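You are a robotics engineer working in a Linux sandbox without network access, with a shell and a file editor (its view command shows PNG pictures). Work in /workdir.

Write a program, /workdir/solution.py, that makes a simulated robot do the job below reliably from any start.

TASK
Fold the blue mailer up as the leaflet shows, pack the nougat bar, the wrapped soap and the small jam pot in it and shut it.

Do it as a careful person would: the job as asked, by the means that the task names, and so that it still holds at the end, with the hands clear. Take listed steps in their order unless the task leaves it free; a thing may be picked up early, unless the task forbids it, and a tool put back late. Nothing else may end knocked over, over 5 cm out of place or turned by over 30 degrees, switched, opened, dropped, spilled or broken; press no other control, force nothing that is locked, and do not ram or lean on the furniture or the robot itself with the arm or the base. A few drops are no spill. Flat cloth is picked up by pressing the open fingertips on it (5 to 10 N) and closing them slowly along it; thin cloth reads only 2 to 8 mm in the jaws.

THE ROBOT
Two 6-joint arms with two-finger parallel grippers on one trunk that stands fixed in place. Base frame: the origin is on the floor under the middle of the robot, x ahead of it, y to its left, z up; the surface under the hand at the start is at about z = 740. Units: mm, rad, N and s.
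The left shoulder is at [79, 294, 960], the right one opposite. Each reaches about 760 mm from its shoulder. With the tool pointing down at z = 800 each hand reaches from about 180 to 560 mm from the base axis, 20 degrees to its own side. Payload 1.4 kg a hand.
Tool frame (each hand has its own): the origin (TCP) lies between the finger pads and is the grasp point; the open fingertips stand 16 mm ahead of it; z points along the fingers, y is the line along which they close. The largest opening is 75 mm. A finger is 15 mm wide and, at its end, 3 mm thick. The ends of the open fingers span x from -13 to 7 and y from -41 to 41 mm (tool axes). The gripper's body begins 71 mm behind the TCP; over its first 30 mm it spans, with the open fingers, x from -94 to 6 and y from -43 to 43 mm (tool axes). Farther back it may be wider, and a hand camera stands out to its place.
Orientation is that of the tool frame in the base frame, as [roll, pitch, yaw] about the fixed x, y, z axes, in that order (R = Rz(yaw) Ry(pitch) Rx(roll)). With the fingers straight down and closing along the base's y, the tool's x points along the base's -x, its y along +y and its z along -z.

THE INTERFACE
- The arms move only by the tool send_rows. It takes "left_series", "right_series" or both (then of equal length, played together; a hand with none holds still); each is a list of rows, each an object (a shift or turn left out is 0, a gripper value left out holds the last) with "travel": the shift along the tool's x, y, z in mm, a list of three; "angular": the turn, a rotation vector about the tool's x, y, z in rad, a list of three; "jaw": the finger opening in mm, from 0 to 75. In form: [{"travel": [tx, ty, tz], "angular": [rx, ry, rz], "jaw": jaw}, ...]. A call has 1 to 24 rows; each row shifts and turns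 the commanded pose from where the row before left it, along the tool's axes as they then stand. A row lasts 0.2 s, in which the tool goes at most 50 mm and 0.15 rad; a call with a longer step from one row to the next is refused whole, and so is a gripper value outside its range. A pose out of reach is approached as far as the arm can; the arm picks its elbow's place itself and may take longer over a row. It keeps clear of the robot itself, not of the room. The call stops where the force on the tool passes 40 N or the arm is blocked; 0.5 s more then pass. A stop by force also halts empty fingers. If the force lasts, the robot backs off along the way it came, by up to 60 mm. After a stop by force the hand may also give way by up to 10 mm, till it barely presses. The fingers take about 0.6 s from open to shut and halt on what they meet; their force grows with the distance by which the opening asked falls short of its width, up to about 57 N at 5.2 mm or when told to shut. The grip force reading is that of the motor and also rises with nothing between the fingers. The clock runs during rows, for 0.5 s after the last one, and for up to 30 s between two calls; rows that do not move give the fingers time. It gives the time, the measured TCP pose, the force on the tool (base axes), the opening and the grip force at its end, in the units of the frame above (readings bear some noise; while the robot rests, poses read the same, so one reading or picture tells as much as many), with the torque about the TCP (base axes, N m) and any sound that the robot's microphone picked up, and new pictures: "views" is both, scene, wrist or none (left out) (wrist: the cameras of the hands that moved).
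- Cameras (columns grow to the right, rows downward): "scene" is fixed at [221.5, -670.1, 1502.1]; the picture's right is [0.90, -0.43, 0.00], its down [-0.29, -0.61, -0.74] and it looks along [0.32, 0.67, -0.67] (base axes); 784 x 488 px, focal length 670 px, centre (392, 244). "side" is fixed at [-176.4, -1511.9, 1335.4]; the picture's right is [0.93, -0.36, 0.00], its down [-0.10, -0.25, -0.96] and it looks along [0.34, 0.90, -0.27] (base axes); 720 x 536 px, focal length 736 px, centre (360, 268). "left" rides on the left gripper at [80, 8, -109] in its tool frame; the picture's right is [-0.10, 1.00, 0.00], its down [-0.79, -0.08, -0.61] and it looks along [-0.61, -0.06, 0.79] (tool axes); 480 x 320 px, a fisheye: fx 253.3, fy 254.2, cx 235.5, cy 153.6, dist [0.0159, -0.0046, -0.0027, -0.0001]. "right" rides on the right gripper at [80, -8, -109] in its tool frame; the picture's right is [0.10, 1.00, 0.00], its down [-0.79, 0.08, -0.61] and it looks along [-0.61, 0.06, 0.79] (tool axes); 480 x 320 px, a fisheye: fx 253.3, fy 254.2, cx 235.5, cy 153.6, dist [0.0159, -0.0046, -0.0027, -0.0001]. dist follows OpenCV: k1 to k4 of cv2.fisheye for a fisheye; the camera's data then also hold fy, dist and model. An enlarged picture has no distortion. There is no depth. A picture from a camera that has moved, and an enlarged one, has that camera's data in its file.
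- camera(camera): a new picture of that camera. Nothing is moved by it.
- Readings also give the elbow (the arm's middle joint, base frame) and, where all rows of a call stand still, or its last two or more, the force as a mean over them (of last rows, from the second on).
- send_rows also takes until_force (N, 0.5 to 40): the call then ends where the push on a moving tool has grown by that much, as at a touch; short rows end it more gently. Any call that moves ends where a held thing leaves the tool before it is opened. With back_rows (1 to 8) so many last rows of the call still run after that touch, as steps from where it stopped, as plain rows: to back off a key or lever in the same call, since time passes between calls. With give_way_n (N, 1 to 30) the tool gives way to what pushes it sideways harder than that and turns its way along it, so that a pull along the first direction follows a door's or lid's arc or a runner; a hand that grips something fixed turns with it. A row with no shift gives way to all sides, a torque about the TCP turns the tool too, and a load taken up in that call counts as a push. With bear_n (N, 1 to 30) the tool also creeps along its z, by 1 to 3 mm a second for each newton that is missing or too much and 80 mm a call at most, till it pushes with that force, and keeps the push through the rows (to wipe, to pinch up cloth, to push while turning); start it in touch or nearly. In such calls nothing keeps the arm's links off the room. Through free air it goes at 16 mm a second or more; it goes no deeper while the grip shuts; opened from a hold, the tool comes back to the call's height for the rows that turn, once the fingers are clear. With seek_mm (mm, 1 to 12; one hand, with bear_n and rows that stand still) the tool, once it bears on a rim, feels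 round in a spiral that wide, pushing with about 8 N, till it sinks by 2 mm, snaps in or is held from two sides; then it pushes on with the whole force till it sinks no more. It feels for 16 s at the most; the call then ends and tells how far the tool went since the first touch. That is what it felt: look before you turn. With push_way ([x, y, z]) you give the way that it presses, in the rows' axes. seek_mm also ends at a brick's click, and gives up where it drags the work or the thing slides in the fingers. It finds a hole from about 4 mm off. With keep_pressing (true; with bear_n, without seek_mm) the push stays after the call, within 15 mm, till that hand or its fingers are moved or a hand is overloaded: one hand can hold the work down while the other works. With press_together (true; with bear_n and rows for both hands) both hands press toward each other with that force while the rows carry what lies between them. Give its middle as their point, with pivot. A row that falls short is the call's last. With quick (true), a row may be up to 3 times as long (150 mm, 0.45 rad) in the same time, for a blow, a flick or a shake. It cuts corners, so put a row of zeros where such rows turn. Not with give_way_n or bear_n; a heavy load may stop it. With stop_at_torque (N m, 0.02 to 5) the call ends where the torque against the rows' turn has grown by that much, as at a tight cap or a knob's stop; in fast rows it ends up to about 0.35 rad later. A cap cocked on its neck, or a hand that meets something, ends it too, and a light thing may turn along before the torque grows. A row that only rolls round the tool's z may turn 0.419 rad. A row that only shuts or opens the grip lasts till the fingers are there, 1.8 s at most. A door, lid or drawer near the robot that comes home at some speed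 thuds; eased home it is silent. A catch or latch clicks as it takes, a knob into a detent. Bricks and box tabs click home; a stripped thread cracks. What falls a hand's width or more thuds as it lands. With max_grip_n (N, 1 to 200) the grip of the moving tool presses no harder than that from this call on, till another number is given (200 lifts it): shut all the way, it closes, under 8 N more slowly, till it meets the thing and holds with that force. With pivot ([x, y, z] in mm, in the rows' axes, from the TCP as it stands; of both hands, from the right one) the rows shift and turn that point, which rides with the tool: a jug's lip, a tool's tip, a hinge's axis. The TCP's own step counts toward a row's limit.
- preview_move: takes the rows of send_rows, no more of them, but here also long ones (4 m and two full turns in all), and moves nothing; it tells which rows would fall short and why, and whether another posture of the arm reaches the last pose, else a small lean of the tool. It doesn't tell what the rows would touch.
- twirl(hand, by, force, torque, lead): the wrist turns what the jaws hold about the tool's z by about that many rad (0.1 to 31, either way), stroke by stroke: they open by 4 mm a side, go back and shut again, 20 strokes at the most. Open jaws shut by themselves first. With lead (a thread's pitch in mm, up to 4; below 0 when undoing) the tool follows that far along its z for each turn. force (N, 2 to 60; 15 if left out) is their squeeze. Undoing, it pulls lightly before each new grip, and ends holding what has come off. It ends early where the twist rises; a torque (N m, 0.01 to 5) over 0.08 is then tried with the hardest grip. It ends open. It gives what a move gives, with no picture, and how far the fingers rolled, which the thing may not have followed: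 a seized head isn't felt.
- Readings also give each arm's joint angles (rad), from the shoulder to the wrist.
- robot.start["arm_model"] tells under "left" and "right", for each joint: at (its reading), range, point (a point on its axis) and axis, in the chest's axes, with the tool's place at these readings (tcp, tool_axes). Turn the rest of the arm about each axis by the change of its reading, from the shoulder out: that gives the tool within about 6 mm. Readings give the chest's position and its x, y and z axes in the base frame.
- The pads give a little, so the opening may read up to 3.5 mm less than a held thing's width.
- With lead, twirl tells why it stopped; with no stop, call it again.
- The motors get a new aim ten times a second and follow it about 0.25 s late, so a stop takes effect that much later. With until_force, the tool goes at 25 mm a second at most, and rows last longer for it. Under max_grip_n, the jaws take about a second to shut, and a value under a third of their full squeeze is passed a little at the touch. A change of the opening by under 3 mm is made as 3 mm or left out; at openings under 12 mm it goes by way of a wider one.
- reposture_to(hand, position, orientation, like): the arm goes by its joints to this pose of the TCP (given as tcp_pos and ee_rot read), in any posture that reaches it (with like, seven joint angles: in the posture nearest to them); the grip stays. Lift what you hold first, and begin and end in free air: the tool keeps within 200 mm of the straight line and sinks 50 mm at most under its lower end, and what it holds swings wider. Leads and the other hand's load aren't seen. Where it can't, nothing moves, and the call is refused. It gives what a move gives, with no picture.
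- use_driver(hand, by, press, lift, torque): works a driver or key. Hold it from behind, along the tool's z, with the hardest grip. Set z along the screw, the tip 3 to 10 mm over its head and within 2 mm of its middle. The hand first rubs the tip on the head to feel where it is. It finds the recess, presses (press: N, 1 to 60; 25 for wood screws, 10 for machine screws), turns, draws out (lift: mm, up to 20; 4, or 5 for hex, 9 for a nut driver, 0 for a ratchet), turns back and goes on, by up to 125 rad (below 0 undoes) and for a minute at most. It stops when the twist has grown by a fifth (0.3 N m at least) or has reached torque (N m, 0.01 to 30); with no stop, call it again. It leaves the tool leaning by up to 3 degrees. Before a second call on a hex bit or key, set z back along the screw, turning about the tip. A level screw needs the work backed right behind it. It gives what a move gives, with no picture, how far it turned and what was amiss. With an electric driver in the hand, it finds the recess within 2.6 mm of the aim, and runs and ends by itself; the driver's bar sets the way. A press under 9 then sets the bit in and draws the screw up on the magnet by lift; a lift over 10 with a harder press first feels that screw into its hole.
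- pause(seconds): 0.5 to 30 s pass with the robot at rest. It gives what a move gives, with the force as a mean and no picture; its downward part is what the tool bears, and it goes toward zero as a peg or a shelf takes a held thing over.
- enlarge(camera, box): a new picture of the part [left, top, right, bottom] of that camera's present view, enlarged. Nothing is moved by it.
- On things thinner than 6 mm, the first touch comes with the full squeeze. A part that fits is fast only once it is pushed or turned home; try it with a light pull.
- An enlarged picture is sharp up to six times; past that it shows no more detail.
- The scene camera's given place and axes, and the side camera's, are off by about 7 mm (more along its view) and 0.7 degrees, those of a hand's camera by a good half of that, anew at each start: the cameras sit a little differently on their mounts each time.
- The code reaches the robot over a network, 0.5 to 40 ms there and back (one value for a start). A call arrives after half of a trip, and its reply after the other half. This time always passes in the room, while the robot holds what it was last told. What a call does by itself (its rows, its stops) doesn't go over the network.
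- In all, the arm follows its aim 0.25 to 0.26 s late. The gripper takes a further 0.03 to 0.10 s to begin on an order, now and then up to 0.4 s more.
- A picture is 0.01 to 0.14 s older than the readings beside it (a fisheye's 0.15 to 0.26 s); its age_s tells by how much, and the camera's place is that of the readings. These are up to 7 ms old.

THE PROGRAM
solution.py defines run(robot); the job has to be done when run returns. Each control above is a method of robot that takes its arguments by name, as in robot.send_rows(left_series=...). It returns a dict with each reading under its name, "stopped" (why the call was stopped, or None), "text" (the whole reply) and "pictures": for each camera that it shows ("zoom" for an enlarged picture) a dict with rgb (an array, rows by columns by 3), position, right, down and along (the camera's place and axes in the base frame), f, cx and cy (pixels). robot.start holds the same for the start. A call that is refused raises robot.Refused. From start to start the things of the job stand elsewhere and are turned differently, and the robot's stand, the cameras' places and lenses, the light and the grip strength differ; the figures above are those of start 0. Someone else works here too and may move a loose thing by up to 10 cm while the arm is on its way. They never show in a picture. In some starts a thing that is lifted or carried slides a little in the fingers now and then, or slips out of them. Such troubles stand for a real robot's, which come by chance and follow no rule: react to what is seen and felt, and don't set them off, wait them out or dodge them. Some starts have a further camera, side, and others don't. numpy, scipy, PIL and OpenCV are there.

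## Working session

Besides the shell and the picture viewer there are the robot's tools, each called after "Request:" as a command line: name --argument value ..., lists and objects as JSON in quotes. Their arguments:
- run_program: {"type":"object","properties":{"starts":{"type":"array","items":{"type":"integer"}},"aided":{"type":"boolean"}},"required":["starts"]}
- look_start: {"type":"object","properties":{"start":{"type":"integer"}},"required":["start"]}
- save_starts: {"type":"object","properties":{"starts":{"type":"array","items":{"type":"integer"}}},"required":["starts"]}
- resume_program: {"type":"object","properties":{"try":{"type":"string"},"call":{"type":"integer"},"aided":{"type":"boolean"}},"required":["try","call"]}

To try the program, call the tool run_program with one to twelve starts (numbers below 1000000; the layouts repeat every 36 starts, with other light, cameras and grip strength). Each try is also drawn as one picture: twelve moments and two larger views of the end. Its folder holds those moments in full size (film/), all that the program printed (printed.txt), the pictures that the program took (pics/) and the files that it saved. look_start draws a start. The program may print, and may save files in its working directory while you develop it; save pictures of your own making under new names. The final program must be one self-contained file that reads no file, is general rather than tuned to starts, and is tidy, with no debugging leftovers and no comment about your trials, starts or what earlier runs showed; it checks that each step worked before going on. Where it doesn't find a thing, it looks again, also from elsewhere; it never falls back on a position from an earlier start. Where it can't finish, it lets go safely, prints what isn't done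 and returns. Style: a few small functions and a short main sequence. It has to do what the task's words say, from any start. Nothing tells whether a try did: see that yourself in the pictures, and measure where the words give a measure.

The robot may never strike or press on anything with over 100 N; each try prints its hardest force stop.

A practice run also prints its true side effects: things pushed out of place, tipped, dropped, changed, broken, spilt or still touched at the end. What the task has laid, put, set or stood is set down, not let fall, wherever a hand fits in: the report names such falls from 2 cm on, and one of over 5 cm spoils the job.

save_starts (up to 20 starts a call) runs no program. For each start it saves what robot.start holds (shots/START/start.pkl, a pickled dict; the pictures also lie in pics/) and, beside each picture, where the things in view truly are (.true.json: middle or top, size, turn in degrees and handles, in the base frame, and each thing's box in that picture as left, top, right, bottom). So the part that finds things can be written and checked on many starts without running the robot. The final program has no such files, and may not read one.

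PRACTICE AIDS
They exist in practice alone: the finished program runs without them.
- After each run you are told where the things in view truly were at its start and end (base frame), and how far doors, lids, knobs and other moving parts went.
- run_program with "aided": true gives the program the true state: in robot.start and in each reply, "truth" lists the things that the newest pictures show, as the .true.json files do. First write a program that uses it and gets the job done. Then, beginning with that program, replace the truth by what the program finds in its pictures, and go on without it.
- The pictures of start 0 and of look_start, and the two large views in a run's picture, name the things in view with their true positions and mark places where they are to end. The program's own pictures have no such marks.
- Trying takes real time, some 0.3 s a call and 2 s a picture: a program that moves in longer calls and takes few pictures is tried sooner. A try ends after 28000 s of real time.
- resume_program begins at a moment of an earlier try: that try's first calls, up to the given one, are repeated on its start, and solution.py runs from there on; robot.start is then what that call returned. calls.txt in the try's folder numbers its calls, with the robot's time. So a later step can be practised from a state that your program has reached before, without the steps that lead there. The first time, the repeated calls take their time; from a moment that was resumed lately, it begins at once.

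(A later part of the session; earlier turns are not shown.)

Request:
run_program --starts '[418,419,420,421,422,423,424,425,427,428,429,430]' --aided false

```text
start 418: the program ran to its end; ended at 506 s after 304 calls; force stops 0; side effects: none; picture: runs/132_start418/film.png
truly, at the start (base frame, mm): blue mailer middle [390.0, -164.0, 741.0], turned -57.0 degrees; nougat bar middle [546.0, 125.0, 748.0], turned 122.0 degrees; blue mailer inside top [393.0, -162.0, 743.0], turned -57.0 degrees; wrapped soap middle [418.0, 125.0, 750.0], turned 22.0 degrees; small jam pot middle [300.0, 171.0, 755.0], turned -115.0 degrees; blue mailer left inner wall middle [287.0, -3.0, 741.0], turned to 0.0 degrees (shut 90.0, open 0.0); blue mailer left wall top middle [305.0, -31.0, 741.0], turned to 0.0 degrees (shut 90.0, open 0.0); blue mailer left back ear middle [400.0, -21.0, 741.0], turned to 0.0 degrees (shut 90.0, open 0.0); blue mailer left outer wall middle [323.0, -60.0, 741.0], turned to -0.0 degrees (shut 90.0, open 0.0); blue mailer front wall middle [317.0, -211.0, 741.0], turned to 0.0 degrees (shut 90.0, open 0.0); blue mailer left front ear middle [256.0, -113.0, 741.0], turned to -0.0 degrees (shut 90.0, open 0.0); blue mailer left lid wing middle [479.0, 17.0, 741.0], turned to 0.0 degrees (shut 90.0, open 0.0); blue mailer right front ear middle [379.0, -307.0, 741.0], turned to -0.0 degrees (shut 90.0, open 0.0); blue mailer back wall middle [463.0, -117.0, 741.0], turned to -0.0 degrees (shut 90.0, open 0.0); blue mailer right outer wall middle [457.0, -269.0, 741.0], turned to -0.0 degrees (shut 90.0, open 0.0); blue mailer lid middle [535.0, -71.0, 741.0], turned to -0.0 degrees (shut 90.0, open 0.0)
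truly, at the end (base frame, mm): blue mailer middle [391.0, -94.0, 741.0], turned -90.0 degrees; nougat bar middle [392.0, -95.0, 751.0], turned 180.0 degrees; blue mailer inside top [395.0, -94.0, 743.0], turned -90.0 degrees; wrapped soap middle [394.0, -51.0, 753.0], turned -3.0 degrees; small jam pot middle [387.0, -141.0, 758.0], turned -58.0 degrees; blue mailer right wall top middle [391.0, -185.0, 803.0], turned to 81.2 degrees (shut 90.0, open 0.0); blue mailer right front ear middle [359.0, -184.0, 771.0], turned to 89.5 degrees (shut 90.0, open 0.0); blue mailer right outer wall middle [391.0, -188.0, 772.0], turned to 89.6 degrees (shut 90.0, open 0.0); blue mailer right inner wall middle [391.0, -181.0, 774.0], turned to 98.0 degrees (shut 90.0, open 0.0); blue mailer right lid wing middle [391.0, -176.0, 778.0], turned to 92.0 degrees (shut 90.0, open 0.0); blue mailer right back ear middle [422.0, -185.0, 770.0], turned to 89.5 degrees (shut 90.0, open 0.0); blue mailer lid middle [392.0, -94.0, 800.0], turned to 91.2 degrees (shut 90.0, open 0.0); blue mailer front wall middle [334.0, -94.0, 772.0], turned to 89.1 degrees (shut 90.0, open 0.0); blue mailer tuck flap middle [337.0, -94.0, 771.0], turned to 88.4 degrees (shut 90.0, open 0.0); blue mailer back wall middle [447.0, -95.0, 772.0], turned to 91.3 degrees (shut 90.0, open 0.0); blue mailer left wall top middle [392.0, -4.0, 803.0], turned to 80.0 degrees (shut 90.0, open 0.0)
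truly, parts that move: blue mailer left inner wall turns from 90 (shut) to 0 (open) degrees: 0 at the start, -0.2 to 120.9 on the way, 99.2 at the end; blue mailer left wall top turns from 90 (shut) to 0 (open) degrees: 0 at the start, -0.6 to 80.1 on the way, 80 at the end; blue mailer left back ear turns from 90 (shut) to 0 (open) degrees: 0 at the start, -1 to 171.8 on the way, 89.5 at the end; blue mailer left outer wall turns from 90 (shut) to 0 (open) degrees: -0 at the start, -4.8 to 90.4 on the way, 89.6 at the end; blue mailer front wall turns from 90 (shut) to 0 (open) degrees: 0 at the start, 0 to 138.4 on the way, 89.1 at the end; blue mailer left front ear turns from 90 (shut) to 0 (open) degrees: -0 at the start, -2.9 to 167.4 on the way, 89.5 at the end; blue mailer left lid wing turns from 90 (shut) to 0 (open) degrees: 0 at the start, 0 to 172 on the way, 103.3 at the end; blue mailer right front ear turns from 90 (shut) to 0 (open) degrees: -0 at the start, -2.9 to 172 on the way, 89.5 at the end
The mailer is folded, packed and shut.

start 419: the program ran to its end; ended at 590 s after 364 calls; force stops 0; side effects: none; picture: runs/132_start419/film.png
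truly, at the start (base frame, mm): blue mailer middle [476.0, -27.0, 741.0], turned -123.0 degrees; nougat bar middle [618.0, 273.0, 748.0], turned -73.0 degrees; blue mailer inside top [479.0, -30.0, 743.0], turned -123.0 degrees; wrapped soap middle [621.0, 179.0, 750.0], turned 69.0 degrees; small jam pot middle [426.0, 239.0, 755.0], turned 30.0 degrees; blue mailer right front ear middle [342.0, -78.0, 741.0], turned to -0.0 degrees (shut 90.0, open 0.0); blue mailer right wall top middle [391.0, -160.0, 741.0], turned to 0.0 degrees (shut 90.0, open 0.0); blue mailer right outer wall middle [409.0, -132.0, 741.0], turned to -0.0 degrees (shut 90.0, open 0.0); blue mailer right inner wall middle [373.0, -188.0, 741.0], turned to 0.0 degrees (shut 90.0, open 0.0); blue mailer front wall middle [403.0, 19.0, 741.0], turned to 0.0 degrees (shut 90.0, open 0.0); blue mailer left front ear middle [465.0, 116.0, 741.0], turned to -0.0 degrees (shut 90.0, open 0.0); blue mailer right back ear middle [486.0, -170.0, 741.0], turned to 0.0 degrees (shut 90.0, open 0.0); blue mailer back wall middle [549.0, -74.0, 741.0], turned to -0.0 degrees (shut 90.0, open 0.0); blue mailer left outer wall middle [542.0, 77.0, 741.0], turned to 0.0 degrees (shut 90.0, open 0.0); blue mailer left wall top middle [561.0, 106.0, 741.0], turned to 0.0 degrees (shut 90.0, open 0.0); blue mailer left inner wall middle [579.0, 134.0, 741.0], turned to 0.0 degrees (shut 90.0, open 0.0)
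truly, at the end (base frame, mm): blue mailer middle [423.0, -86.0, 741.0], turned -90.0 degrees; nougat bar middle [426.0, -85.0, 751.0], turned 0.0 degrees; blue mailer inside top [427.0, -86.0, 743.0], turned -90.0 degrees; wrapped soap middle [426.0, -42.0, 753.0], turned 1.0 degrees; small jam pot middle [419.0, -134.0, 758.0], turned 42.0 degrees; blue mailer right wall top middle [424.0, -176.0, 803.0], turned to 82.8 degrees (shut 90.0, open 0.0); blue mailer right front ear middle [392.0, -176.0, 771.0], turned to 89.5 degrees (shut 90.0, open 0.0); blue mailer right outer wall middle [424.0, -179.0, 772.0], turned to 89.6 degrees (shut 90.0, open 0.0); blue mailer right inner wall middle [424.0, -172.0, 773.0], turned to 96.4 degrees (shut 90.0, open 0.0); blue mailer right lid wing middle [424.0, -167.0, 778.0], turned to 92.6 degrees (shut 90.0, open 0.0); blue mailer right back ear middle [455.0, -176.0, 770.0], turned to 89.5 degrees (shut 90.0, open 0.0); blue mailer front wall middle [366.0, -86.0, 772.0], turned to 89.1 degrees (shut 90.0, open 0.0); blue mailer tuck flap middle [369.0, -86.0, 771.0], turned to 88.4 degrees (shut 90.0, open 0.0); blue mailer lid middle [424.0, -86.0, 800.0], turned to 91.2 degrees (shut 90.0, open 0.0); blue mailer back wall middle [479.0, -85.0, 772.0], turned to 91.2 degrees (shut 90.0, open 0.0); blue mailer left wall top middle [423.0, 5.0, 803.0], turned to 79.6 degrees (shut 90.0, open 0.0)
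truly, parts that move: blue mailer right front ear turns from 90 (shut) to 0 (open) degrees: -0 at the start, -3.2 to 172 on the way, 89.5 at the end; blue mailer right wall top turns from 90 (shut) to 0 (open) degrees: 0 at the start, -0.1 to 99.4 on the way, 82.8 at the end; blue mailer right outer wall turns from 90 (shut) to 0 (open) degrees: -0 at the start, -1.4 to 90.4 on the way, 89.6 at the end; blue mailer right inner wall turns from 90 (shut) to 0 (open) degrees: 0 at the start, 0 to 108 on the way, 96.4 at the end; blue mailer front wall turns from 90 (shut) to 0 (open) degrees: 0 at the start, 0 to 138.7 on the way, 89.1 at the end; blue mailer left front ear turns from 90 (shut) to 0 (open) degrees: -0 at the start, -3.2 to 165.7 on the way, 89.5 at the end; blue mailer right back ear turns from 90 (shut) to 0 (open) degrees: 0 at the start, -1.2 to 172 on the way, 89.5 at the end; blue mailer back wall turns from 90 (shut) to 0 (open) degrees: -0 at the start, -0 to 92.4 on the way, 91.2 at the end
The mailer is folded, packed and shut.

start 420: the program ran to its end; ended at 604 s after 370 calls; force stops 0; side effects: none; picture: runs/132_start420/film.png
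truly, at the start (base frame, mm): blue mailer middle [468.0, -321.0, 741.0], turned -71.0 degrees; nougat bar middle [713.0, 8.0, 748.0], turned 112.0 degrees; blue mailer inside top [472.0, -320.0, 743.0], turned -71.0 degrees; wrapped soap middle [512.0, 6.0, 750.0], turned 34.0 degrees; small jam pot middle [486.0, 124.0, 755.0], turned 117.0 degrees; blue mailer left front ear middle [350.0, -240.0, 741.0], turned to -0.0 degrees (shut 90.0, open 0.0); blue mailer left outer wall middle [428.0, -204.0, 741.0], turned to -0.0 degrees (shut 90.0, open 0.0); blue mailer left wall top middle [417.0, -172.0, 741.0], turned to 0.0 degrees (shut 90.0, open 0.0); blue mailer front wall middle [386.0, -349.0, 741.0], turned to 0.0 degrees (shut 90.0, open 0.0); blue mailer left inner wall middle [407.0, -140.0, 741.0], turned to 0.0 degrees (shut 90.0, open 0.0); blue mailer left back ear middle [512.0, -185.0, 741.0], turned to 0.0 degrees (shut 90.0, open 0.0); blue mailer back wall middle [551.0, -293.0, 741.0], turned to -0.0 degrees (shut 90.0, open 0.0); blue mailer right front ear middle [423.0, -458.0, 741.0], turned to -0.0 degrees (shut 90.0, open 0.0); blue mailer right outer wall middle [508.0, -439.0, 741.0], turned to -0.0 degrees (shut 90.0, open 0.0); blue mailer left lid wing middle [599.0, -167.0, 741.0], turned to 0.0 degrees (shut 90.0, open 0.0); blue mailer right wall top middle [518.0, -471.0, 741.0], turned to 0.0 degrees (shut 90.0, open 0.0)
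truly, at the end (base frame, mm): blue mailer middle [410.0, -82.0, 741.0], turned -90.0 degrees; nougat bar middle [412.0, -84.0, 751.0], turned 180.0 degrees; blue mailer inside top [414.0, -82.0, 743.0], turned -90.0 degrees; wrapped soap middle [414.0, -39.0, 753.0], turned 0.0 degrees; small jam pot middle [404.0, -134.0, 758.0], turned 138.0 degrees; blue mailer right wall top middle [410.0, -172.0, 803.0], turned to 81.4 degrees (shut 90.0, open 0.0); blue mailer right front ear middle [378.0, -172.0, 771.0], turned to 89.5 degrees (shut 90.0, open 0.0); blue mailer right outer wall middle [410.0, -175.0, 772.0], turned to 89.6 degrees (shut 90.0, open 0.0); blue mailer right inner wall middle [410.0, -168.0, 774.0], turned to 97.8 degrees (shut 90.0, open 0.0); blue mailer right lid wing middle [411.0, -163.0, 778.0], turned to 92.7 degrees (shut 90.0, open 0.0); blue mailer right back ear middle [441.0, -172.0, 770.0], turned to 89.5 degrees (shut 90.0, open 0.0); blue mailer lid middle [410.0, -82.0, 800.0], turned to 91.2 degrees (shut 90.0, open 0.0); blue mailer front wall middle [353.0, -82.0, 772.0], turned to 89.1 degrees (shut 90.0, open 0.0); blue mailer tuck flap middle [356.0, -82.0, 771.0], turned to 88.4 degrees (shut 90.0, open 0.0); blue mailer back wall middle [466.0, -82.0, 772.0], turned to 91.3 degrees (shut 90.0, open 0.0); blue mailer left wall top middle [410.0, 8.0, 803.0], turned to 79.8 degrees (shut 90.0, open 0.0)
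truly, parts that move: blue mailer left front ear turns from 90 (shut) to 0 (open) degrees: -0 at the start, -2.8 to 166.4 on the way, 89.5 at the end; blue mailer left outer wall turns from 90 (shut) to 0 (open) degrees: -0 at the start, -3.2 to 90.4 on the way, 89.6 at the end; blue mailer left wall top turns from 90 (shut) to 0 (open) degrees: 0 at the start, -0.1 to 80.4 on the way, 79.8 at the end; blue mailer front wall turns from 90 (shut) to 0 (open) degrees: 0 at the start, 0 to 138.3 on the way, 89.1 at the end; blue mailer left inner wall turns from 90 (shut) to 0 (open) degrees: 0 at the start, 0 to 120.3 on the way, 99.4 at the end; blue mailer left back ear turns from 90 (shut) to 0 (open) degrees: 0 at the start, -1.4 to 171.9 on the way, 89.5 at the end; blue mailer back wall turns from 90 (shut) to 0 (open) degrees: -0 at the start, -3 to 92.4 on the way, 91.3 at the end; blue mailer right front ear turns from 90 (shut) to 0 (open) degrees: -0 at the start, -2.9 to 172 on the way, 89.5 at the end
The mailer is folded, packed and shut.

start 421: the program ran to its end; ended at 514 s after 311 calls; force stops 0; side effects: none; picture: runs/132_start421/film.png
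truly, at the start (base frame, mm): blue mailer middle [378.0, -53.0, 741.0], turned -72.0 degrees; nougat bar middle [436.0, 246.0, 748.0], turned -145.0 degrees; blue mailer inside top [382.0, -51.0, 743.0], turned -72.0 degrees; wrapped soap middle [343.0, 228.0, 750.0], turned -178.0 degrees; small jam pot middle [263.0, 235.0, 755.0], turned 93.0 degrees; blue mailer front wall middle [295.0, -79.0, 741.0], turned to 0.0 degrees (shut 90.0, open 0.0); blue mailer left inner wall middle [320.0, 129.0, 741.0], turned to 0.0 degrees (shut 90.0, open 0.0); blue mailer left front ear middle [261.0, 31.0, 741.0], turned to -0.0 degrees (shut 90.0, open 0.0); blue mailer left wall top middle [330.0, 98.0, 741.0], turned to 0.0 degrees (shut 90.0, open 0.0); blue mailer right front ear middle [331.0, -188.0, 741.0], turned to -0.0 degrees (shut 90.0, open 0.0); blue mailer left outer wall middle [340.0, 65.0, 741.0], turned to -0.0 degrees (shut 90.0, open 0.0); blue mailer right outer wall middle [416.0, -171.0, 741.0], turned to -0.0 degrees (shut 90.0, open 0.0); blue mailer left back ear middle [424.0, 83.0, 741.0], turned to 0.0 degrees (shut 90.0, open 0.0); blue mailer back wall middle [461.0, -26.0, 741.0], turned to -0.0 degrees (shut 90.0, open 0.0); blue mailer right wall top middle [426.0, -203.0, 741.0], turned to 0.0 degrees (shut 90.0, open 0.0); blue mailer right inner wall middle [436.0, -235.0, 741.0], turned to 0.0 degrees (shut 90.0, open 0.0)
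truly, at the end (base frame, mm): blue mailer middle [397.0, -84.0, 741.0], turned -90.0 degrees; nougat bar middle [392.0, -87.0, 751.0], turned 179.0 degrees; blue mailer inside top [401.0, -84.0, 743.0], turned -90.0 degrees; wrapped soap middle [393.0, -44.0, 753.0], turned 178.0 degrees; small jam pot middle [389.0, -133.0, 758.0], turned 168.0 degrees; blue mailer right wall top middle [397.0, -175.0, 803.0], turned to 81.5 degrees (shut 90.0, open 0.0); blue mailer right front ear middle [365.0, -174.0, 771.0], turned to 89.5 degrees (shut 90.0, open 0.0); blue mailer right outer wall middle [397.0, -178.0, 772.0], turned to 89.6 degrees (shut 90.0, open 0.0); blue mailer right inner wall middle [397.0, -171.0, 774.0], turned to 97.7 degrees (shut 90.0, open 0.0); blue mailer right lid wing middle [397.0, -165.0, 778.0], turned to 94.0 degrees (shut 90.0, open 0.0); blue mailer right back ear middle [428.0, -175.0, 770.0], turned to 89.5 degrees (shut 90.0, open 0.0); blue mailer lid middle [397.0, -84.0, 800.0], turned to 91.2 degrees (shut 90.0, open 0.0); blue mailer front wall middle [340.0, -84.0, 772.0], turned to 89.1 degrees (shut 90.0, open 0.0); blue mailer tuck flap middle [343.0, -84.0, 771.0], turned to 88.4 degrees (shut 90.0, open 0.0); blue mailer back wall middle [453.0, -85.0, 772.0], turned to 91.2 degrees (shut 90.0, open 0.0); blue mailer left wall top middle [398.0, 6.0, 803.0], turned to 79.6 degrees (shut 90.0, open 0.0)
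truly, parts that move: blue mailer front wall turns from 90 (shut) to 0 (open) degrees: 0 at the start, 0 to 137.9 on the way, 89.1 at the end; blue mailer left inner wall turns from 90 (shut) to 0 (open) degrees: 0 at the start, 0 to 122 on the way, 99.6 at the end; blue mailer left front ear turns from 90 (shut) to 0 (open) degrees: -0 at the start, -2.5 to 165.7 on the way, 89.5 at the end; blue mailer left wall top turns from 90 (shut) to 0 (open) degrees: 0 at the start, -0.3 to 79.9 on the way, 79.6 at the end; blue mailer right front ear turns from 90 (shut) to 0 (open) degrees: -0 at the start, -2.5 to 172 on the way, 89.5 at the end; blue mailer left outer wall turns from 90 (shut) to 0 (open) degrees: -0 at the start, -3.7 to 90.5 on the way, 89.6 at the end; blue mailer right outer wall turns from 90 (shut) to 0 (open) degrees: -0 at the start, -1 to 90.4 on the way, 89.6 at the end; blue mailer left back ear turns from 90 (shut) to 0 (open) degrees: 0 at the start, -0.6 to 171.9 on the way, 89.5 at the end
The mailer is folded, packed and shut.

start 422: the program ran to its end; ended at 567 s after 349 calls; force stops 1, the hardest at 40 N; side effects: none; picture: runs/132_start422/film.png
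truly, at the start (base frame, mm): blue mailer middle [363.0, -165.0, 741.0], turned -90.0 degrees; nougat bar middle [685.0, 118.0, 748.0], turned 179.0 degrees; blue mailer inside top [367.0, -165.0, 743.0], turned -90.0 degrees; wrapped soap middle [355.0, 151.0, 750.0], turned -17.0 degrees; small jam pot middle [492.0, 150.0, 755.0], turned -62.0 degrees; blue mailer front wall middle [276.0, -165.0, 741.0], turned to 0.0 degrees (shut 90.0, open 0.0); blue mailer left front ear middle [277.0, -50.0, 741.0], turned to -0.0 degrees (shut 90.0, open 0.0); blue mailer left outer wall middle [363.0, -41.0, 741.0], turned to -0.0 degrees (shut 90.0, open 0.0); blue mailer left wall top middle [363.0, -7.0, 741.0], turned to 0.0 degrees (shut 90.0, open 0.0); blue mailer back wall middle [450.0, -165.0, 741.0], turned to -0.0 degrees (shut 90.0, open 0.0); blue mailer left inner wall middle [363.0, 27.0, 741.0], turned to 0.0 degrees (shut 90.0, open 0.0); blue mailer left back ear middle [449.0, -50.0, 741.0], turned to 0.0 degrees (shut 90.0, open 0.0); blue mailer right front ear middle [277.0, -279.0, 741.0], turned to -0.0 degrees (shut 90.0, open 0.0); blue mailer right outer wall middle [363.0, -289.0, 741.0], turned to -0.0 degrees (shut 90.0, open 0.0); blue mailer right wall top middle [363.0, -322.0, 741.0], turned to 0.0 degrees (shut 90.0, open 0.0); blue mailer right back ear middle [449.0, -279.0, 741.0], turned to 0.0 degrees (shut 90.0, open 0.0)
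truly, at the end (base frame, mm): blue mailer middle [389.0, -85.0, 741.0], turned -90.0 degrees; nougat bar middle [393.0, -86.0, 751.0], turned 180.0 degrees; blue mailer inside top [393.0, -85.0, 743.0], turned -90.0 degrees; wrapped soap middle [393.0, -41.0, 753.0], turned -1.0 degrees; small jam pot middle [386.0, -135.0, 758.0], turned -44.0 degrees; blue mailer right wall top middle [389.0, -175.0, 803.0], turned to 81.1 degrees (shut 90.0, open 0.0); blue mailer right front ear middle [357.0, -175.0, 771.0], turned to 89.5 degrees (shut 90.0, open 0.0); blue mailer right outer wall middle [389.0, -178.0, 772.0], turned to 89.6 degrees (shut 90.0, open 0.0); blue mailer right inner wall middle [389.0, -171.0, 774.0], turned to 98.1 degrees (shut 90.0, open 0.0); blue mailer right lid wing middle [389.0, -166.0, 778.0], turned to 92.3 degrees (shut 90.0, open 0.0); blue mailer right back ear middle [420.0, -175.0, 770.0], turned to 89.5 degrees (shut 90.0, open 0.0); blue mailer lid middle [389.0, -85.0, 800.0], turned to 91.2 degrees (shut 90.0, open 0.0); blue mailer front wall middle [332.0, -85.0, 772.0], turned to 89.1 degrees (shut 90.0, open 0.0); blue mailer tuck flap middle [335.0, -85.0, 771.0], turned to 88.4 degrees (shut 90.0, open 0.0); blue mailer back wall middle [445.0, -85.0, 772.0], turned to 91.3 degrees (shut 90.0, open 0.0); blue mailer left wall top middle [389.0, 5.0, 803.0], turned to 80.8 degrees (shut 90.0, open 0.0)
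truly, parts that move: blue mailer front wall turns from 90 (shut) to 0 (open) degrees: 0 at the start, 0 to 137.8 on the way, 89.1 at the end; blue mailer left front ear turns from 90 (shut) to 0 (open) degrees: -0 at the start, -2.8 to 166.7 on the way, 89.5 at the end; blue mailer left outer wall turns from 90 (shut) to 0 (open) degrees: -0 at the start, -3.7 to 90.4 on the way, 89.6 at the end; blue mailer left wall top turns from 90 (shut) to 0 (open) degrees: 0 at the start, 0 to 81 on the way, 80.8 at the end; blue mailer back wall turns from 90 (shut) to 0 (open) degrees: -0 at the start, -1.9 to 92.4 on the way, 91.3 at the end; blue mailer left inner wall turns from 90 (shut) to 0 (open) degrees: 0 at the start, 0 to 118.9 on the way, 98.4 at the end; blue mailer left back ear turns from 90 (shut) to 0 (open) degrees: 0 at the start, -2.1 to 171.9 on the way, 89.5 at the end; blue mailer right front ear turns from 90 (shut) to 0 (open) degrees: -0 at the start, -2.8 to 172 on the way, 89.5 at the end
The mailer is folded, packed and shut.

start 423: the program ran to its end; ended at 512 s after 312 calls; force stops 0; side effects: none; picture: runs/132_start423/film.png
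truly, at the start (base frame, mm): blue mailer middle [424.0, -146.0, 741.0], turned -40.0 degrees; nougat bar middle [572.0, 187.0, 748.0], turned 148.0 degrees; blue mailer inside top [426.0, -143.0, 743.0], turned -40.0 degrees; wrapped soap middle [340.0, 123.0, 750.0], turned 9.0 degrees; small jam pot middle [447.0, 122.0, 755.0], turned -174.0 degrees; blue mailer front wall middle [368.0, -212.0, 741.0], turned to 0.0 degrees (shut 90.0, open 0.0); blue mailer left front ear middle [281.0, -137.0, 741.0], turned to -0.0 degrees (shut 90.0, open 0.0); blue mailer left outer wall middle [329.0, -66.0, 741.0], turned to -0.0 degrees (shut 90.0, open 0.0); blue mailer left wall top middle [303.0, -44.0, 741.0], turned to 0.0 degrees (shut 90.0, open 0.0); blue mailer right front ear middle [456.0, -285.0, 741.0], turned to -0.0 degrees (shut 90.0, open 0.0); blue mailer back wall middle [480.0, -79.0, 741.0], turned to -0.0 degrees (shut 90.0, open 0.0); blue mailer left lid wing middle [455.0, 54.0, 741.0], turned to 0.0 degrees (shut 90.0, open 0.0); blue mailer left inner wall middle [278.0, -23.0, 741.0], turned to 0.0 degrees (shut 90.0, open 0.0); blue mailer right outer wall middle [518.0, -226.0, 741.0], turned to -0.0 degrees (shut 90.0, open 0.0); blue mailer left back ear middle [391.0, -6.0, 741.0], turned to 0.0 degrees (shut 90.0, open 0.0); blue mailer right wall top middle [544.0, -248.0, 741.0], turned to 0.0 degrees (shut 90.0, open 0.0)
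truly, at the end (base frame, mm): blue mailer middle [391.0, -86.0, 741.0], turned -89.0 degrees; nougat bar middle [394.0, -85.0, 751.0], turned -179.0 degrees; blue mailer inside top [395.0, -86.0, 743.0], turned -89.0 degrees; wrapped soap middle [389.0, -40.0, 753.0], turned 0.0 degrees; small jam pot middle [385.0, -135.0, 758.0], turned -149.0 degrees; blue mailer right wall top middle [393.0, -176.0, 803.0], turned to 81.8 degrees (shut 90.0, open 0.0); blue mailer right front ear middle [361.0, -176.0, 771.0], turned to 89.5 degrees (shut 90.0, open 0.0); blue mailer right outer wall middle [393.0, -179.0, 772.0], turned to 89.6 degrees (shut 90.0, open 0.0); blue mailer right inner wall middle [393.0, -172.0, 773.0], turned to 97.4 degrees (shut 90.0, open 0.0); blue mailer right lid wing middle [393.0, -166.0, 778.0], turned to 93.9 degrees (shut 90.0, open 0.0); blue mailer right back ear middle [424.0, -175.0, 770.0], turned to 89.5 degrees (shut 90.0, open 0.0); blue mailer lid middle [392.0, -86.0, 800.0], turned to 91.2 degrees (shut 90.0, open 0.0); blue mailer front wall middle [334.0, -87.0, 772.0], turned to 89.1 degrees (shut 90.0, open 0.0); blue mailer tuck flap middle [337.0, -87.0, 771.0], turned to 88.4 degrees (shut 90.0, open 0.0); blue mailer back wall middle [447.0, -85.0, 772.0], turned to 91.2 degrees (shut 90.0, open 0.0); blue mailer left wall top middle [390.0, 4.0, 803.0], turned to 79.5 degrees (shut 90.0, open 0.0)
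truly, parts that move: blue mailer front wall turns from 90 (shut) to 0 (open) degrees: 0 at the start, 0 to 138.3 on the way, 89.1 at the end; blue mailer left front ear turns from 90 (shut) to 0 (open) degrees: -0 at the start, -2.9 to 164.9 on the way, 89.5 at the end; blue mailer left outer wall turns from 90 (shut) to 0 (open) degrees: -0 at the start, -5 to 90.4 on the way, 89.6 at the end; blue mailer left wall top turns from 90 (shut) to 0 (open) degrees: 0 at the start, -0.4 to 80.7 on the way, 79.5 at the end; blue mailer right front ear turns from 90 (shut) to 0 (open) degrees: -0 at the start, -3 to 172 on the way, 89.5 at the end; blue mailer back wall turns from 90 (shut) to 0 (open) degrees: -0 at the start, -2.1 to 92.4 on the way, 91.2 at the end; blue mailer left lid wing turns from 90 (shut) to 0 (open) degrees: 0 at the start, 0 to 172 on the way, 103.3 at the end; blue mailer left inner wall turns from 90 (shut) to 0 (open) degrees: 0 at the start, -0.1 to 118.8 on the way, 99.7 at the end
The mailer is folded, packed and shut.

start 424: the program ran to its end; ended at 570 s after 350 calls; force stops 0; side effects: none; picture: runs/132_start424/film.png
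truly, at the start (base frame, mm): blue mailer middle [446.0, -189.0, 741.0], turned -73.0 degrees; nougat bar middle [519.0, 48.0, 748.0], turned -75.0 degrees; blue mailer inside top [450.0, -188.0, 743.0], turned -73.0 degrees; wrapped soap middle [701.0, 28.0, 750.0], turned -56.0 degrees; small jam pot middle [445.0, 53.0, 755.0], turned -178.0 degrees; blue mailer front wall middle [363.0, -214.0, 741.0], turned to 0.0 degrees (shut 90.0, open 0.0); blue mailer left front ear middle [331.0, -104.0, 741.0], turned to -0.0 degrees (shut 90.0, open 0.0); blue mailer right front ear middle [398.0, -324.0, 742.0], turned to 0.0 degrees (shut 90.0, open 0.0); blue mailer left outer wall middle [410.0, -70.0, 742.0], turned to 0.0 degrees (shut 90.0, open 0.0); blue mailer right outer wall middle [482.0, -308.0, 742.0], turned to 0.0 degrees (shut 90.0, open 0.0); blue mailer left wall top middle [401.0, -38.0, 742.0], turned to 0.0 degrees (shut 90.0, open 0.0); blue mailer back wall middle [530.0, -164.0, 742.0], turned to -0.0 degrees (shut 90.0, open 0.0); blue mailer right wall top middle [492.0, -340.0, 742.0], turned to 0.0 degrees (shut 90.0, open 0.0); blue mailer left inner wall middle [391.0, -6.0, 742.0], turned to 0.0 degrees (shut 90.0, open 0.0); blue mailer left back ear middle [495.0, -54.0, 741.0], turned to 0.0 degrees (shut 90.0, open 0.0); blue mailer right inner wall middle [502.0, -372.0, 742.0], turned to 0.0 degrees (shut 90.0, open 0.0)
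truly, at the end (base frame, mm): blue mailer middle [398.0, -90.0, 741.0], turned -90.0 degrees; nougat bar middle [402.0, -93.0, 751.0], turned 0.0 degrees; blue mailer inside top [402.0, -90.0, 743.0], turned -90.0 degrees; wrapped soap middle [401.0, -48.0, 753.0], turned 0.0 degrees; small jam pot middle [391.0, -138.0, 758.0], turned -146.0 degrees; blue mailer right wall top middle [398.0, -180.0, 803.0], turned to 81.7 degrees (shut 90.0, open 0.0); blue mailer right front ear middle [366.0, -180.0, 771.0], turned to 89.5 degrees (shut 90.0, open 0.0); blue mailer right outer wall middle [398.0, -184.0, 772.0], turned to 89.6 degrees (shut 90.0, open 0.0); blue mailer right inner wall middle [398.0, -177.0, 773.0], turned to 97.6 degrees (shut 90.0, open 0.0); blue mailer right lid wing middle [399.0, -171.0, 778.0], turned to 93.8 degrees (shut 90.0, open 0.0); blue mailer right back ear middle [429.0, -180.0, 770.0], turned to 89.5 degrees (shut 90.0, open 0.0); blue mailer lid middle [398.0, -90.0, 800.0], turned to 91.2 degrees (shut 90.0, open 0.0); blue mailer front wall middle [341.0, -90.0, 772.0], turned to 89.1 degrees (shut 90.0, open 0.0); blue mailer tuck flap middle [344.0, -90.0, 771.0], turned to 88.4 degrees (shut 90.0, open 0.0); blue mailer back wall middle [454.0, -90.0, 772.0], turned to 91.3 degrees (shut 90.0, open 0.0); blue mailer left wall top middle [398.0, 0.0, 803.0], turned to 79.6 degrees (shut 90.0, open 0.0)
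truly, parts that move: blue mailer front wall turns from 90 (shut) to 0 (open) degrees: 0 at the start, 0 to 138.5 on the way, 89.1 at the end; blue mailer left front ear turns from 90 (shut) to 0 (open) degrees: -0 at the start, -3 to 165.2 on the way, 89.5 at the end; blue mailer right front ear turns from 90 (shut) to 0 (open) degrees: 0 at the start, -3 to 172 on the way, 89.5 at the end; blue mailer left outer wall turns from 90 (shut) to 0 (open) degrees: 0 at the start, -3.5 to 90.4 on the way, 89.6 at the end; blue mailer right outer wall turns from 90 (shut) to 0 (open) degrees: 0 at the start, -1.3 to 90.4 on the way, 89.6 at the end; blue mailer left wall top turns from 90 (shut) to 0 (open) degrees: 0 at the start, -0.3 to 79.9 on the way, 79.6 at the end; blue mailer back wall turns from 90 (shut) to 0 (open) degrees: -0 at the start, -1.1 to 92.4 on the way, 91.3 at the end; blue mailer right wall top turns from 90 (shut) to 0 (open) degrees: 0 at the start, 0 to 99 on the way, 81.7 at the end
The mailer is folded, packed and shut.

start 425: the program ran to its end; ended at 579 s after 344 calls; force stops 0; side effects: none; picture: runs/132_start425/film.png
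truly, at the start (base frame, mm): blue mailer middle [480.0, -230.0, 741.0], turned -83.0 degrees; nougat bar middle [700.0, 3.0, 748.0], turned -179.0 degrees; blue mailer inside top [484.0, -230.0, 743.0], turned -83.0 degrees; wrapped soap middle [390.0, 33.0, 750.0], turned -30.0 degrees; small jam pot middle [517.0, 113.0, 755.0], turned 152.0 degrees; blue mailer left front ear middle [381.0, -127.0, 741.0], turned to -0.0 degrees (shut 90.0, open 0.0); blue mailer left inner wall middle [456.0, -40.0, 741.0], turned to 0.0 degrees (shut 90.0, open 0.0); blue mailer front wall middle [394.0, -241.0, 741.0], turned to 0.0 degrees (shut 90.0, open 0.0); blue mailer left wall top middle [460.0, -73.0, 741.0], turned to 0.0 degrees (shut 90.0, open 0.0); blue mailer left outer wall middle [465.0, -107.0, 741.0], turned to -0.0 degrees (shut 90.0, open 0.0); blue mailer right front ear middle [409.0, -355.0, 741.0], turned to -0.0 degrees (shut 90.0, open 0.0); blue mailer left back ear middle [551.0, -106.0, 741.0], turned to 0.0 degrees (shut 90.0, open 0.0); blue mailer right outer wall middle [495.0, -353.0, 741.0], turned to -0.0 degrees (shut 90.0, open 0.0); blue mailer back wall middle [566.0, -220.0, 741.0], turned to -0.0 degrees (shut 90.0, open 0.0); blue mailer right wall top middle [499.0, -387.0, 741.0], turned to 0.0 degrees (shut 90.0, open 0.0); blue mailer right inner wall middle [503.0, -420.0, 741.0], turned to 0.0 degrees (shut 90.0, open 0.0)
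truly, at the end (base frame, mm): blue mailer middle [394.0, -85.0, 741.0], turned -90.0 degrees; nougat bar middle [397.0, -84.0, 751.0], turned 179.0 degrees; blue mailer inside top [398.0, -85.0, 743.0], turned -90.0 degrees; wrapped soap middle [399.0, -39.0, 753.0], turned -5.0 degrees; small jam pot middle [387.0, -133.0, 758.0], turned 173.0 degrees; blue mailer right wall top middle [393.0, -175.0, 803.0], turned to 81.3 degrees (shut 90.0, open 0.0); blue mailer right front ear middle [361.0, -175.0, 771.0], turned to 89.5 degrees (shut 90.0, open 0.0); blue mailer right outer wall middle [393.0, -178.0, 772.0], turned to 89.6 degrees (shut 90.0, open 0.0); blue mailer right inner wall middle [393.0, -171.0, 774.0], turned to 97.9 degrees (shut 90.0, open 0.0); blue mailer right lid wing middle [394.0, -166.0, 778.0], turned to 92.3 degrees (shut 90.0, open 0.0); blue mailer right back ear middle [424.0, -175.0, 770.0], turned to 89.5 degrees (shut 90.0, open 0.0); blue mailer lid middle [394.0, -85.0, 800.0], turned to 91.2 degrees (shut 90.0, open 0.0); blue mailer front wall middle [337.0, -84.0, 772.0], turned to 89.1 degrees (shut 90.0, open 0.0); blue mailer tuck flap middle [340.0, -84.0, 771.0], turned to 88.4 degrees (shut 90.0, open 0.0); blue mailer back wall middle [450.0, -85.0, 772.0], turned to 91.3 degrees (shut 90.0, open 0.0); blue mailer left wall top middle [395.0, 5.0, 803.0], turned to 83.0 degrees (shut 90.0, open 0.0)
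truly, parts that move: blue mailer left front ear turns from 90 (shut) to 0 (open) degrees: -0 at the start, -3.5 to 165.4 on the way, 89.5 at the end; blue mailer left inner wall turns from 90 (shut) to 0 (open) degrees: 0 at the start, 0 to 120.8 on the way, 96.3 at the end; blue mailer front wall turns from 90 (shut) to 0 (open) degrees: 0 at the start, 0 to 138.3 on the way, 89.1 at the end; blue mailer left wall top turns from 90 (shut) to 0 (open) degrees: 0 at the start, -0.4 to 83.1 on the way, 83 at the end; blue mailer left outer wall turns from 90 (shut) to 0 (open) degrees: -0 at the start, -4 to 90.4 on the way, 89.6 at the end; blue mailer right front ear turns from 90 (shut) to 0 (open) degrees: -0 at the start, -3.5 to 172 on the way, 89.5 at the end; blue mailer left back ear turns from 90 (shut) to 0 (open) degrees: 0 at the start, -1.3 to 172 on the way, 89.5 at the end; blue mailer right outer wall turns from 90 (shut) to 0 (open) degrees: -0 at the start, -1.2 to 90.4 on the way, 89.6 at the end
The mailer is folded, packed and shut.

start 427: the program ran to its end; ended at 532 s after 327 calls; force stops 0; side effects: none; picture: runs/132_start427/film.png
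truly, at the start (base frame, mm): blue mailer middle [470.0, -162.0, 741.0], turned -65.0 degrees; nougat bar middle [624.0, 239.0, 748.0], turned 172.0 degrees; blue mailer inside top [474.0, -160.0, 743.0], turned -65.0 degrees; wrapped soap middle [580.0, 126.0, 750.0], turned -58.0 degrees; small jam pot middle [476.0, 186.0, 755.0], turned 5.0 degrees; blue mailer left front ear middle [343.0, -95.0, 741.0], turned to -0.0 degrees (shut 90.0, open 0.0); blue mailer front wall middle [391.0, -199.0, 741.0], turned to 0.0 degrees (shut 90.0, open 0.0); blue mailer left outer wall middle [417.0, -50.0, 741.0], turned to -0.0 degrees (shut 90.0, open 0.0); blue mailer left wall top middle [402.0, -19.0, 741.0], turned to 0.0 degrees (shut 90.0, open 0.0); blue mailer left inner wall middle [388.0, 11.0, 741.0], turned to 0.0 degrees (shut 90.0, open 0.0); blue mailer left back ear middle [498.0, -21.0, 741.0], turned to 0.0 degrees (shut 90.0, open 0.0); blue mailer right front ear middle [442.0, -302.0, 741.0], turned to -0.0 degrees (shut 90.0, open 0.0); blue mailer back wall middle [549.0, -125.0, 741.0], turned to -0.0 degrees (shut 90.0, open 0.0); blue mailer right outer wall middle [523.0, -274.0, 741.0], turned to -0.0 degrees (shut 90.0, open 0.0); blue mailer left lid wing middle [582.0, 6.0, 741.0], turned to 0.0 degrees (shut 90.0, open 0.0); blue mailer right wall top middle [537.0, -305.0, 741.0], turned to 0.0 degrees (shut 90.0, open 0.0)
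truly, at the end (base frame, mm): blue mailer middle [411.0, -84.0, 741.0], turned -88.0 degrees; nougat bar middle [413.0, -85.0, 751.0], turned -179.0 degrees; blue mailer inside top [415.0, -84.0, 743.0], turned -88.0 degrees; wrapped soap middle [412.0, -39.0, 753.0], turned 2.0 degrees; small jam pot middle [408.0, -133.0, 758.0], turned 20.0 degrees; blue mailer right wall top middle [414.0, -174.0, 803.0], turned to 81.5 degrees (shut 90.0, open 0.0); blue mailer right front ear middle [382.0, -175.0, 771.0], turned to 89.5 degrees (shut 90.0, open 0.0); blue mailer right outer wall middle [414.0, -177.0, 772.0], turned to 89.6 degrees (shut 90.0, open 0.0); blue mailer right inner wall middle [414.0, -170.0, 774.0], turned to 97.7 degrees (shut 90.0, open 0.0); blue mailer right lid wing middle [414.0, -164.0, 778.0], turned to 93.7 degrees (shut 90.0, open 0.0); blue mailer right back ear middle [445.0, -173.0, 770.0], turned to 89.5 degrees (shut 90.0, open 0.0); blue mailer front wall middle [354.0, -85.0, 772.0], turned to 89.1 degrees (shut 90.0, open 0.0); blue mailer tuck flap middle [357.0, -85.0, 771.0], turned to 88.4 degrees (shut 90.0, open 0.0); blue mailer lid middle [411.0, -84.0, 800.0], turned to 91.2 degrees (shut 90.0, open 0.0); blue mailer back wall middle [467.0, -82.0, 772.0], turned to 91.2 degrees (shut 90.0, open 0.0); blue mailer left lid wing middle [409.0, -7.0, 778.0], turned to 103.3 degrees (shut 90.0, open 0.0)
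truly, parts that move: blue mailer left front ear turns from 90 (shut) to 0 (open) degrees: -0 at the start, -2.3 to 164.6 on the way, 89.5 at the end; blue mailer front wall turns from 90 (shut) to 0 (open) degrees: 0 at the start, 0 to 137.7 on the way, 89.1 at the end; blue mailer left outer wall turns from 90 (shut) to 0 (open) degrees: -0 at the start, -5.5 to 90.4 on the way, 89.6 at the end; blue mailer left wall top turns from 90 (shut) to 0 (open) degrees: 0 at the start, -1.1 to 83.5 on the way, 83.4 at the end; blue mailer left inner wall turns from 90 (shut) to 0 (open) degrees: 0 at the start, -0.6 to 121.2 on the way, 95.9 at the end; blue mailer left back ear turns from 90 (shut) to 0 (open) degrees: 0 at the start, -0.6 to 170.7 on the way, 89.5 at the end; blue mailer right front ear turns from 90 (shut) to 0 (open) degrees: -0 at the start, -2.3 to 172 on the way, 89.5 at the end; blue mailer back wall turns from 90 (shut) to 0 (open) degrees: -0 at the start, -0.9 to 91.7 on the way, 91.2 at the end
The mailer is folded, packed and shut.

start 428: the program ran to its end; ended at 557 s after 335 calls; force stops 0; side effects: none; picture: runs/132_start428/film.png
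truly, at the start (base frame, mm): blue mailer middle [352.0, -162.0, 741.0], turned -102.0 degrees; nougat bar middle [567.0, 146.0, 748.0], turned -50.0 degrees; blue mailer inside top [356.0, -163.0, 743.0], turned -102.0 degrees; wrapped soap middle [366.0, 173.0, 750.0], turned -132.0 degrees; small jam pot middle [274.0, 244.0, 755.0], turned 48.0 degrees; blue mailer front wall middle [267.0, -143.0, 741.0], turned to 0.0 degrees (shut 90.0, open 0.0); blue mailer left front ear middle [293.0, -31.0, 741.0], turned to -0.0 degrees (shut 90.0, open 0.0); blue mailer left outer wall middle [379.0, -41.0, 741.0], turned to -0.0 degrees (shut 90.0, open 0.0); blue mailer left wall top middle [386.0, -8.0, 741.0], turned to 0.0 degrees (shut 90.0, open 0.0); blue mailer back wall middle [437.0, -181.0, 741.0], turned to -0.0 degrees (shut 90.0, open 0.0); blue mailer left back ear middle [460.0, -68.0, 741.0], turned to 0.0 degrees (shut 90.0, open 0.0); blue mailer right front ear middle [243.0, -256.0, 741.0], turned to -0.0 degrees (shut 90.0, open 0.0); blue mailer left inner wall middle [393.0, 25.0, 741.0], turned to 0.0 degrees (shut 90.0, open 0.0); blue mailer right outer wall middle [325.0, -283.0, 741.0], turned to -0.0 degrees (shut 90.0, open 0.0); blue mailer right back ear middle [411.0, -293.0, 741.0], turned to 0.0 degrees (shut 90.0, open 0.0); blue mailer right wall top middle [318.0, -316.0, 741.0], turned to 0.0 degrees (shut 90.0, open 0.0)
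truly, at the end (base frame, mm): blue mailer middle [400.0, -88.0, 741.0], turned -90.0 degrees; nougat bar middle [404.0, -86.0, 751.0], turned 0.0 degrees; blue mailer inside top [404.0, -88.0, 743.0], turned -90.0 degrees; wrapped soap middle [402.0, -41.0, 753.0], turned 176.0 degrees; small jam pot middle [393.0, -136.0, 758.0], turned 121.0 degrees; blue mailer right wall top middle [400.0, -178.0, 803.0], turned to 81.2 degrees (shut 90.0, open 0.0); blue mailer right front ear middle [368.0, -178.0, 771.0], turned to 89.5 degrees (shut 90.0, open 0.0); blue mailer right outer wall middle [400.0, -181.0, 772.0], turned to 89.6 degrees (shut 90.0, open 0.0); blue mailer right inner wall middle [400.0, -174.0, 774.0], turned to 98.0 degrees (shut 90.0, open 0.0); blue mailer right lid wing middle [401.0, -168.0, 778.0], turned to 94.0 degrees (shut 90.0, open 0.0); blue mailer right back ear middle [431.0, -178.0, 770.0], turned to 89.5 degrees (shut 90.0, open 0.0); blue mailer lid middle [400.0, -88.0, 800.0], turned to 91.2 degrees (shut 90.0, open 0.0); blue mailer front wall middle [343.0, -88.0, 772.0], turned to 89.1 degrees (shut 90.0, open 0.0); blue mailer tuck flap middle [346.0, -88.0, 771.0], turned to 88.4 degrees (shut 90.0, open 0.0); blue mailer back wall middle [456.0, -88.0, 772.0], turned to 91.3 degrees (shut 90.0, open 0.0); blue mailer left wall top middle [400.0, 2.0, 803.0], turned to 81.0 degrees (shut 90.0, open 0.0)
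truly, parts that move: blue mailer front wall turns from 90 (shut) to 0 (open) degrees: 0 at the start, 0 to 138.2 on the way, 89.1 at the end; blue mailer left front ear turns from 90 (shut) to 0 (open) degrees: -0 at the start, -2.7 to 165.5 on the way, 89.5 at the end; blue mailer left outer wall turns from 90 (shut) to 0 (open) degrees: -0 at the start, -3.9 to 90.4 on the way, 89.6 at the end; blue mailer left wall top turns from 90 (shut) to 0 (open) degrees: 0 at the start, -0.3 to 81.1 on the way, 81 at the end; blue mailer back wall turns from 90 (shut) to 0 (open) degrees: -0 at the start, -1.8 to 92.4 on the way, 91.3 at the end; blue mailer left back ear turns from 90 (shut) to 0 (open) degrees: 0 at the start, -0.6 to 171.9 on the way, 89.5 at the end; blue mailer right front ear turns from 90 (shut) to 0 (open) degrees: -0 at the start, -2.9 to 172 on the way, 89.5 at the end; blue mailer left inner wall turns from 90 (shut) to 0 (open) degrees: 0 at the start, 0 to 121.1 on the way, 98.2 at the end
The mailer is folded, packed and shut.

start 429: the program ran to its end; ended at 150 s after 112 calls; force stops 0; side effects: none; picture: runs/132_start429/film.png
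truly, at the start (base frame, mm): blue mailer middle [352.0, -233.0, 741.0], turned -112.0 degrees; nougat bar middle [465.0, 32.0, 748.0], turned 20.0 degrees; blue mailer inside top [356.0, -235.0, 743.0], turned -112.0 degrees; wrapped soap middle [586.0, 8.0, 750.0], turned 45.0 degrees; small jam pot middle [321.0, 22.0, 755.0], turned 31.0 degrees; blue mailer front wall middle [272.0, -201.0, 741.0], turned to 0.0 degrees (shut 90.0, open 0.0); blue mailer right front ear middle [230.0, -308.0, 741.0], turned to -0.0 degrees (shut 90.0, open 0.0); blue mailer right outer wall middle [307.0, -348.0, 741.0], turned to -0.0 degrees (shut 90.0, open 0.0); blue mailer right wall top middle [294.0, -380.0, 741.0], turned to 0.0 degrees (shut 90.0, open 0.0); blue mailer back wall middle [433.0, -265.0, 741.0], turned to -0.0 degrees (shut 90.0, open 0.0); blue mailer right back ear middle [390.0, -371.0, 741.0], turned to 0.0 degrees (shut 90.0, open 0.0); blue mailer left front ear middle [315.0, -95.0, 741.0], turned to -0.0 degrees (shut 90.0, open 0.0); blue mailer right inner wall middle [282.0, -411.0, 741.0], turned to 0.0 degrees (shut 90.0, open 0.0); blue mailer left outer wall middle [398.0, -118.0, 741.0], turned to -0.0 degrees (shut 90.0, open 0.0); blue mailer left back ear middle [475.0, -158.0, 741.0], turned to 0.0 degrees (shut 90.0, open 0.0); blue mailer left wall top middle [411.0, -86.0, 741.0], turned to 0.0 degrees (shut 90.0, open 0.0)
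truly, at the end (base frame, mm): blue mailer middle [373.0, -242.0, 742.0], turned -111.0 degrees; nougat bar middle [465.0, 32.0, 748.0], turned 20.0 degrees; blue mailer inside top [377.0, -243.0, 743.0], turned -111.0 degrees; wrapped soap middle [586.0, 8.0, 750.0], turned 45.0 degrees; small jam pot middle [321.0, 22.0, 755.0], turned 31.0 degrees; blue mailer right front ear middle [258.0, -321.0, 760.0], turned to -0.2 degrees (shut 90.0, open 0.0); blue mailer right inner wall middle [305.0, -420.0, 742.0], turned to 0.1 degrees (shut 90.0, open 0.0); blue mailer right wall top middle [316.0, -389.0, 742.0], turned to 0.1 degrees (shut 90.0, open 0.0); blue mailer right outer wall middle [329.0, -357.0, 742.0], turned to 0.1 degrees (shut 90.0, open 0.0); blue mailer right back ear middle [412.0, -380.0, 742.0], turned to 0.0 degrees (shut 90.0, open 0.0); blue mailer front wall middle [299.0, -213.0, 761.0], turned to 40.7 degrees (shut 90.0, open 0.0); blue mailer right lid wing middle [497.0, -401.0, 742.0], turned to 0.1 degrees (shut 90.0, open 0.0); blue mailer back wall middle [454.0, -273.0, 742.0], turned to -0.0 degrees (shut 90.0, open 0.0); blue mailer lid middle [534.0, -303.0, 742.0], turned to 0.5 degrees (shut 90.0, open 0.0); blue mailer left front ear middle [340.0, -106.0, 760.0], turned to -0.2 degrees (shut 90.0, open 0.0); blue mailer left outer wall middle [417.0, -126.0, 742.0], turned to 0.1 degrees (shut 90.0, open 0.0)
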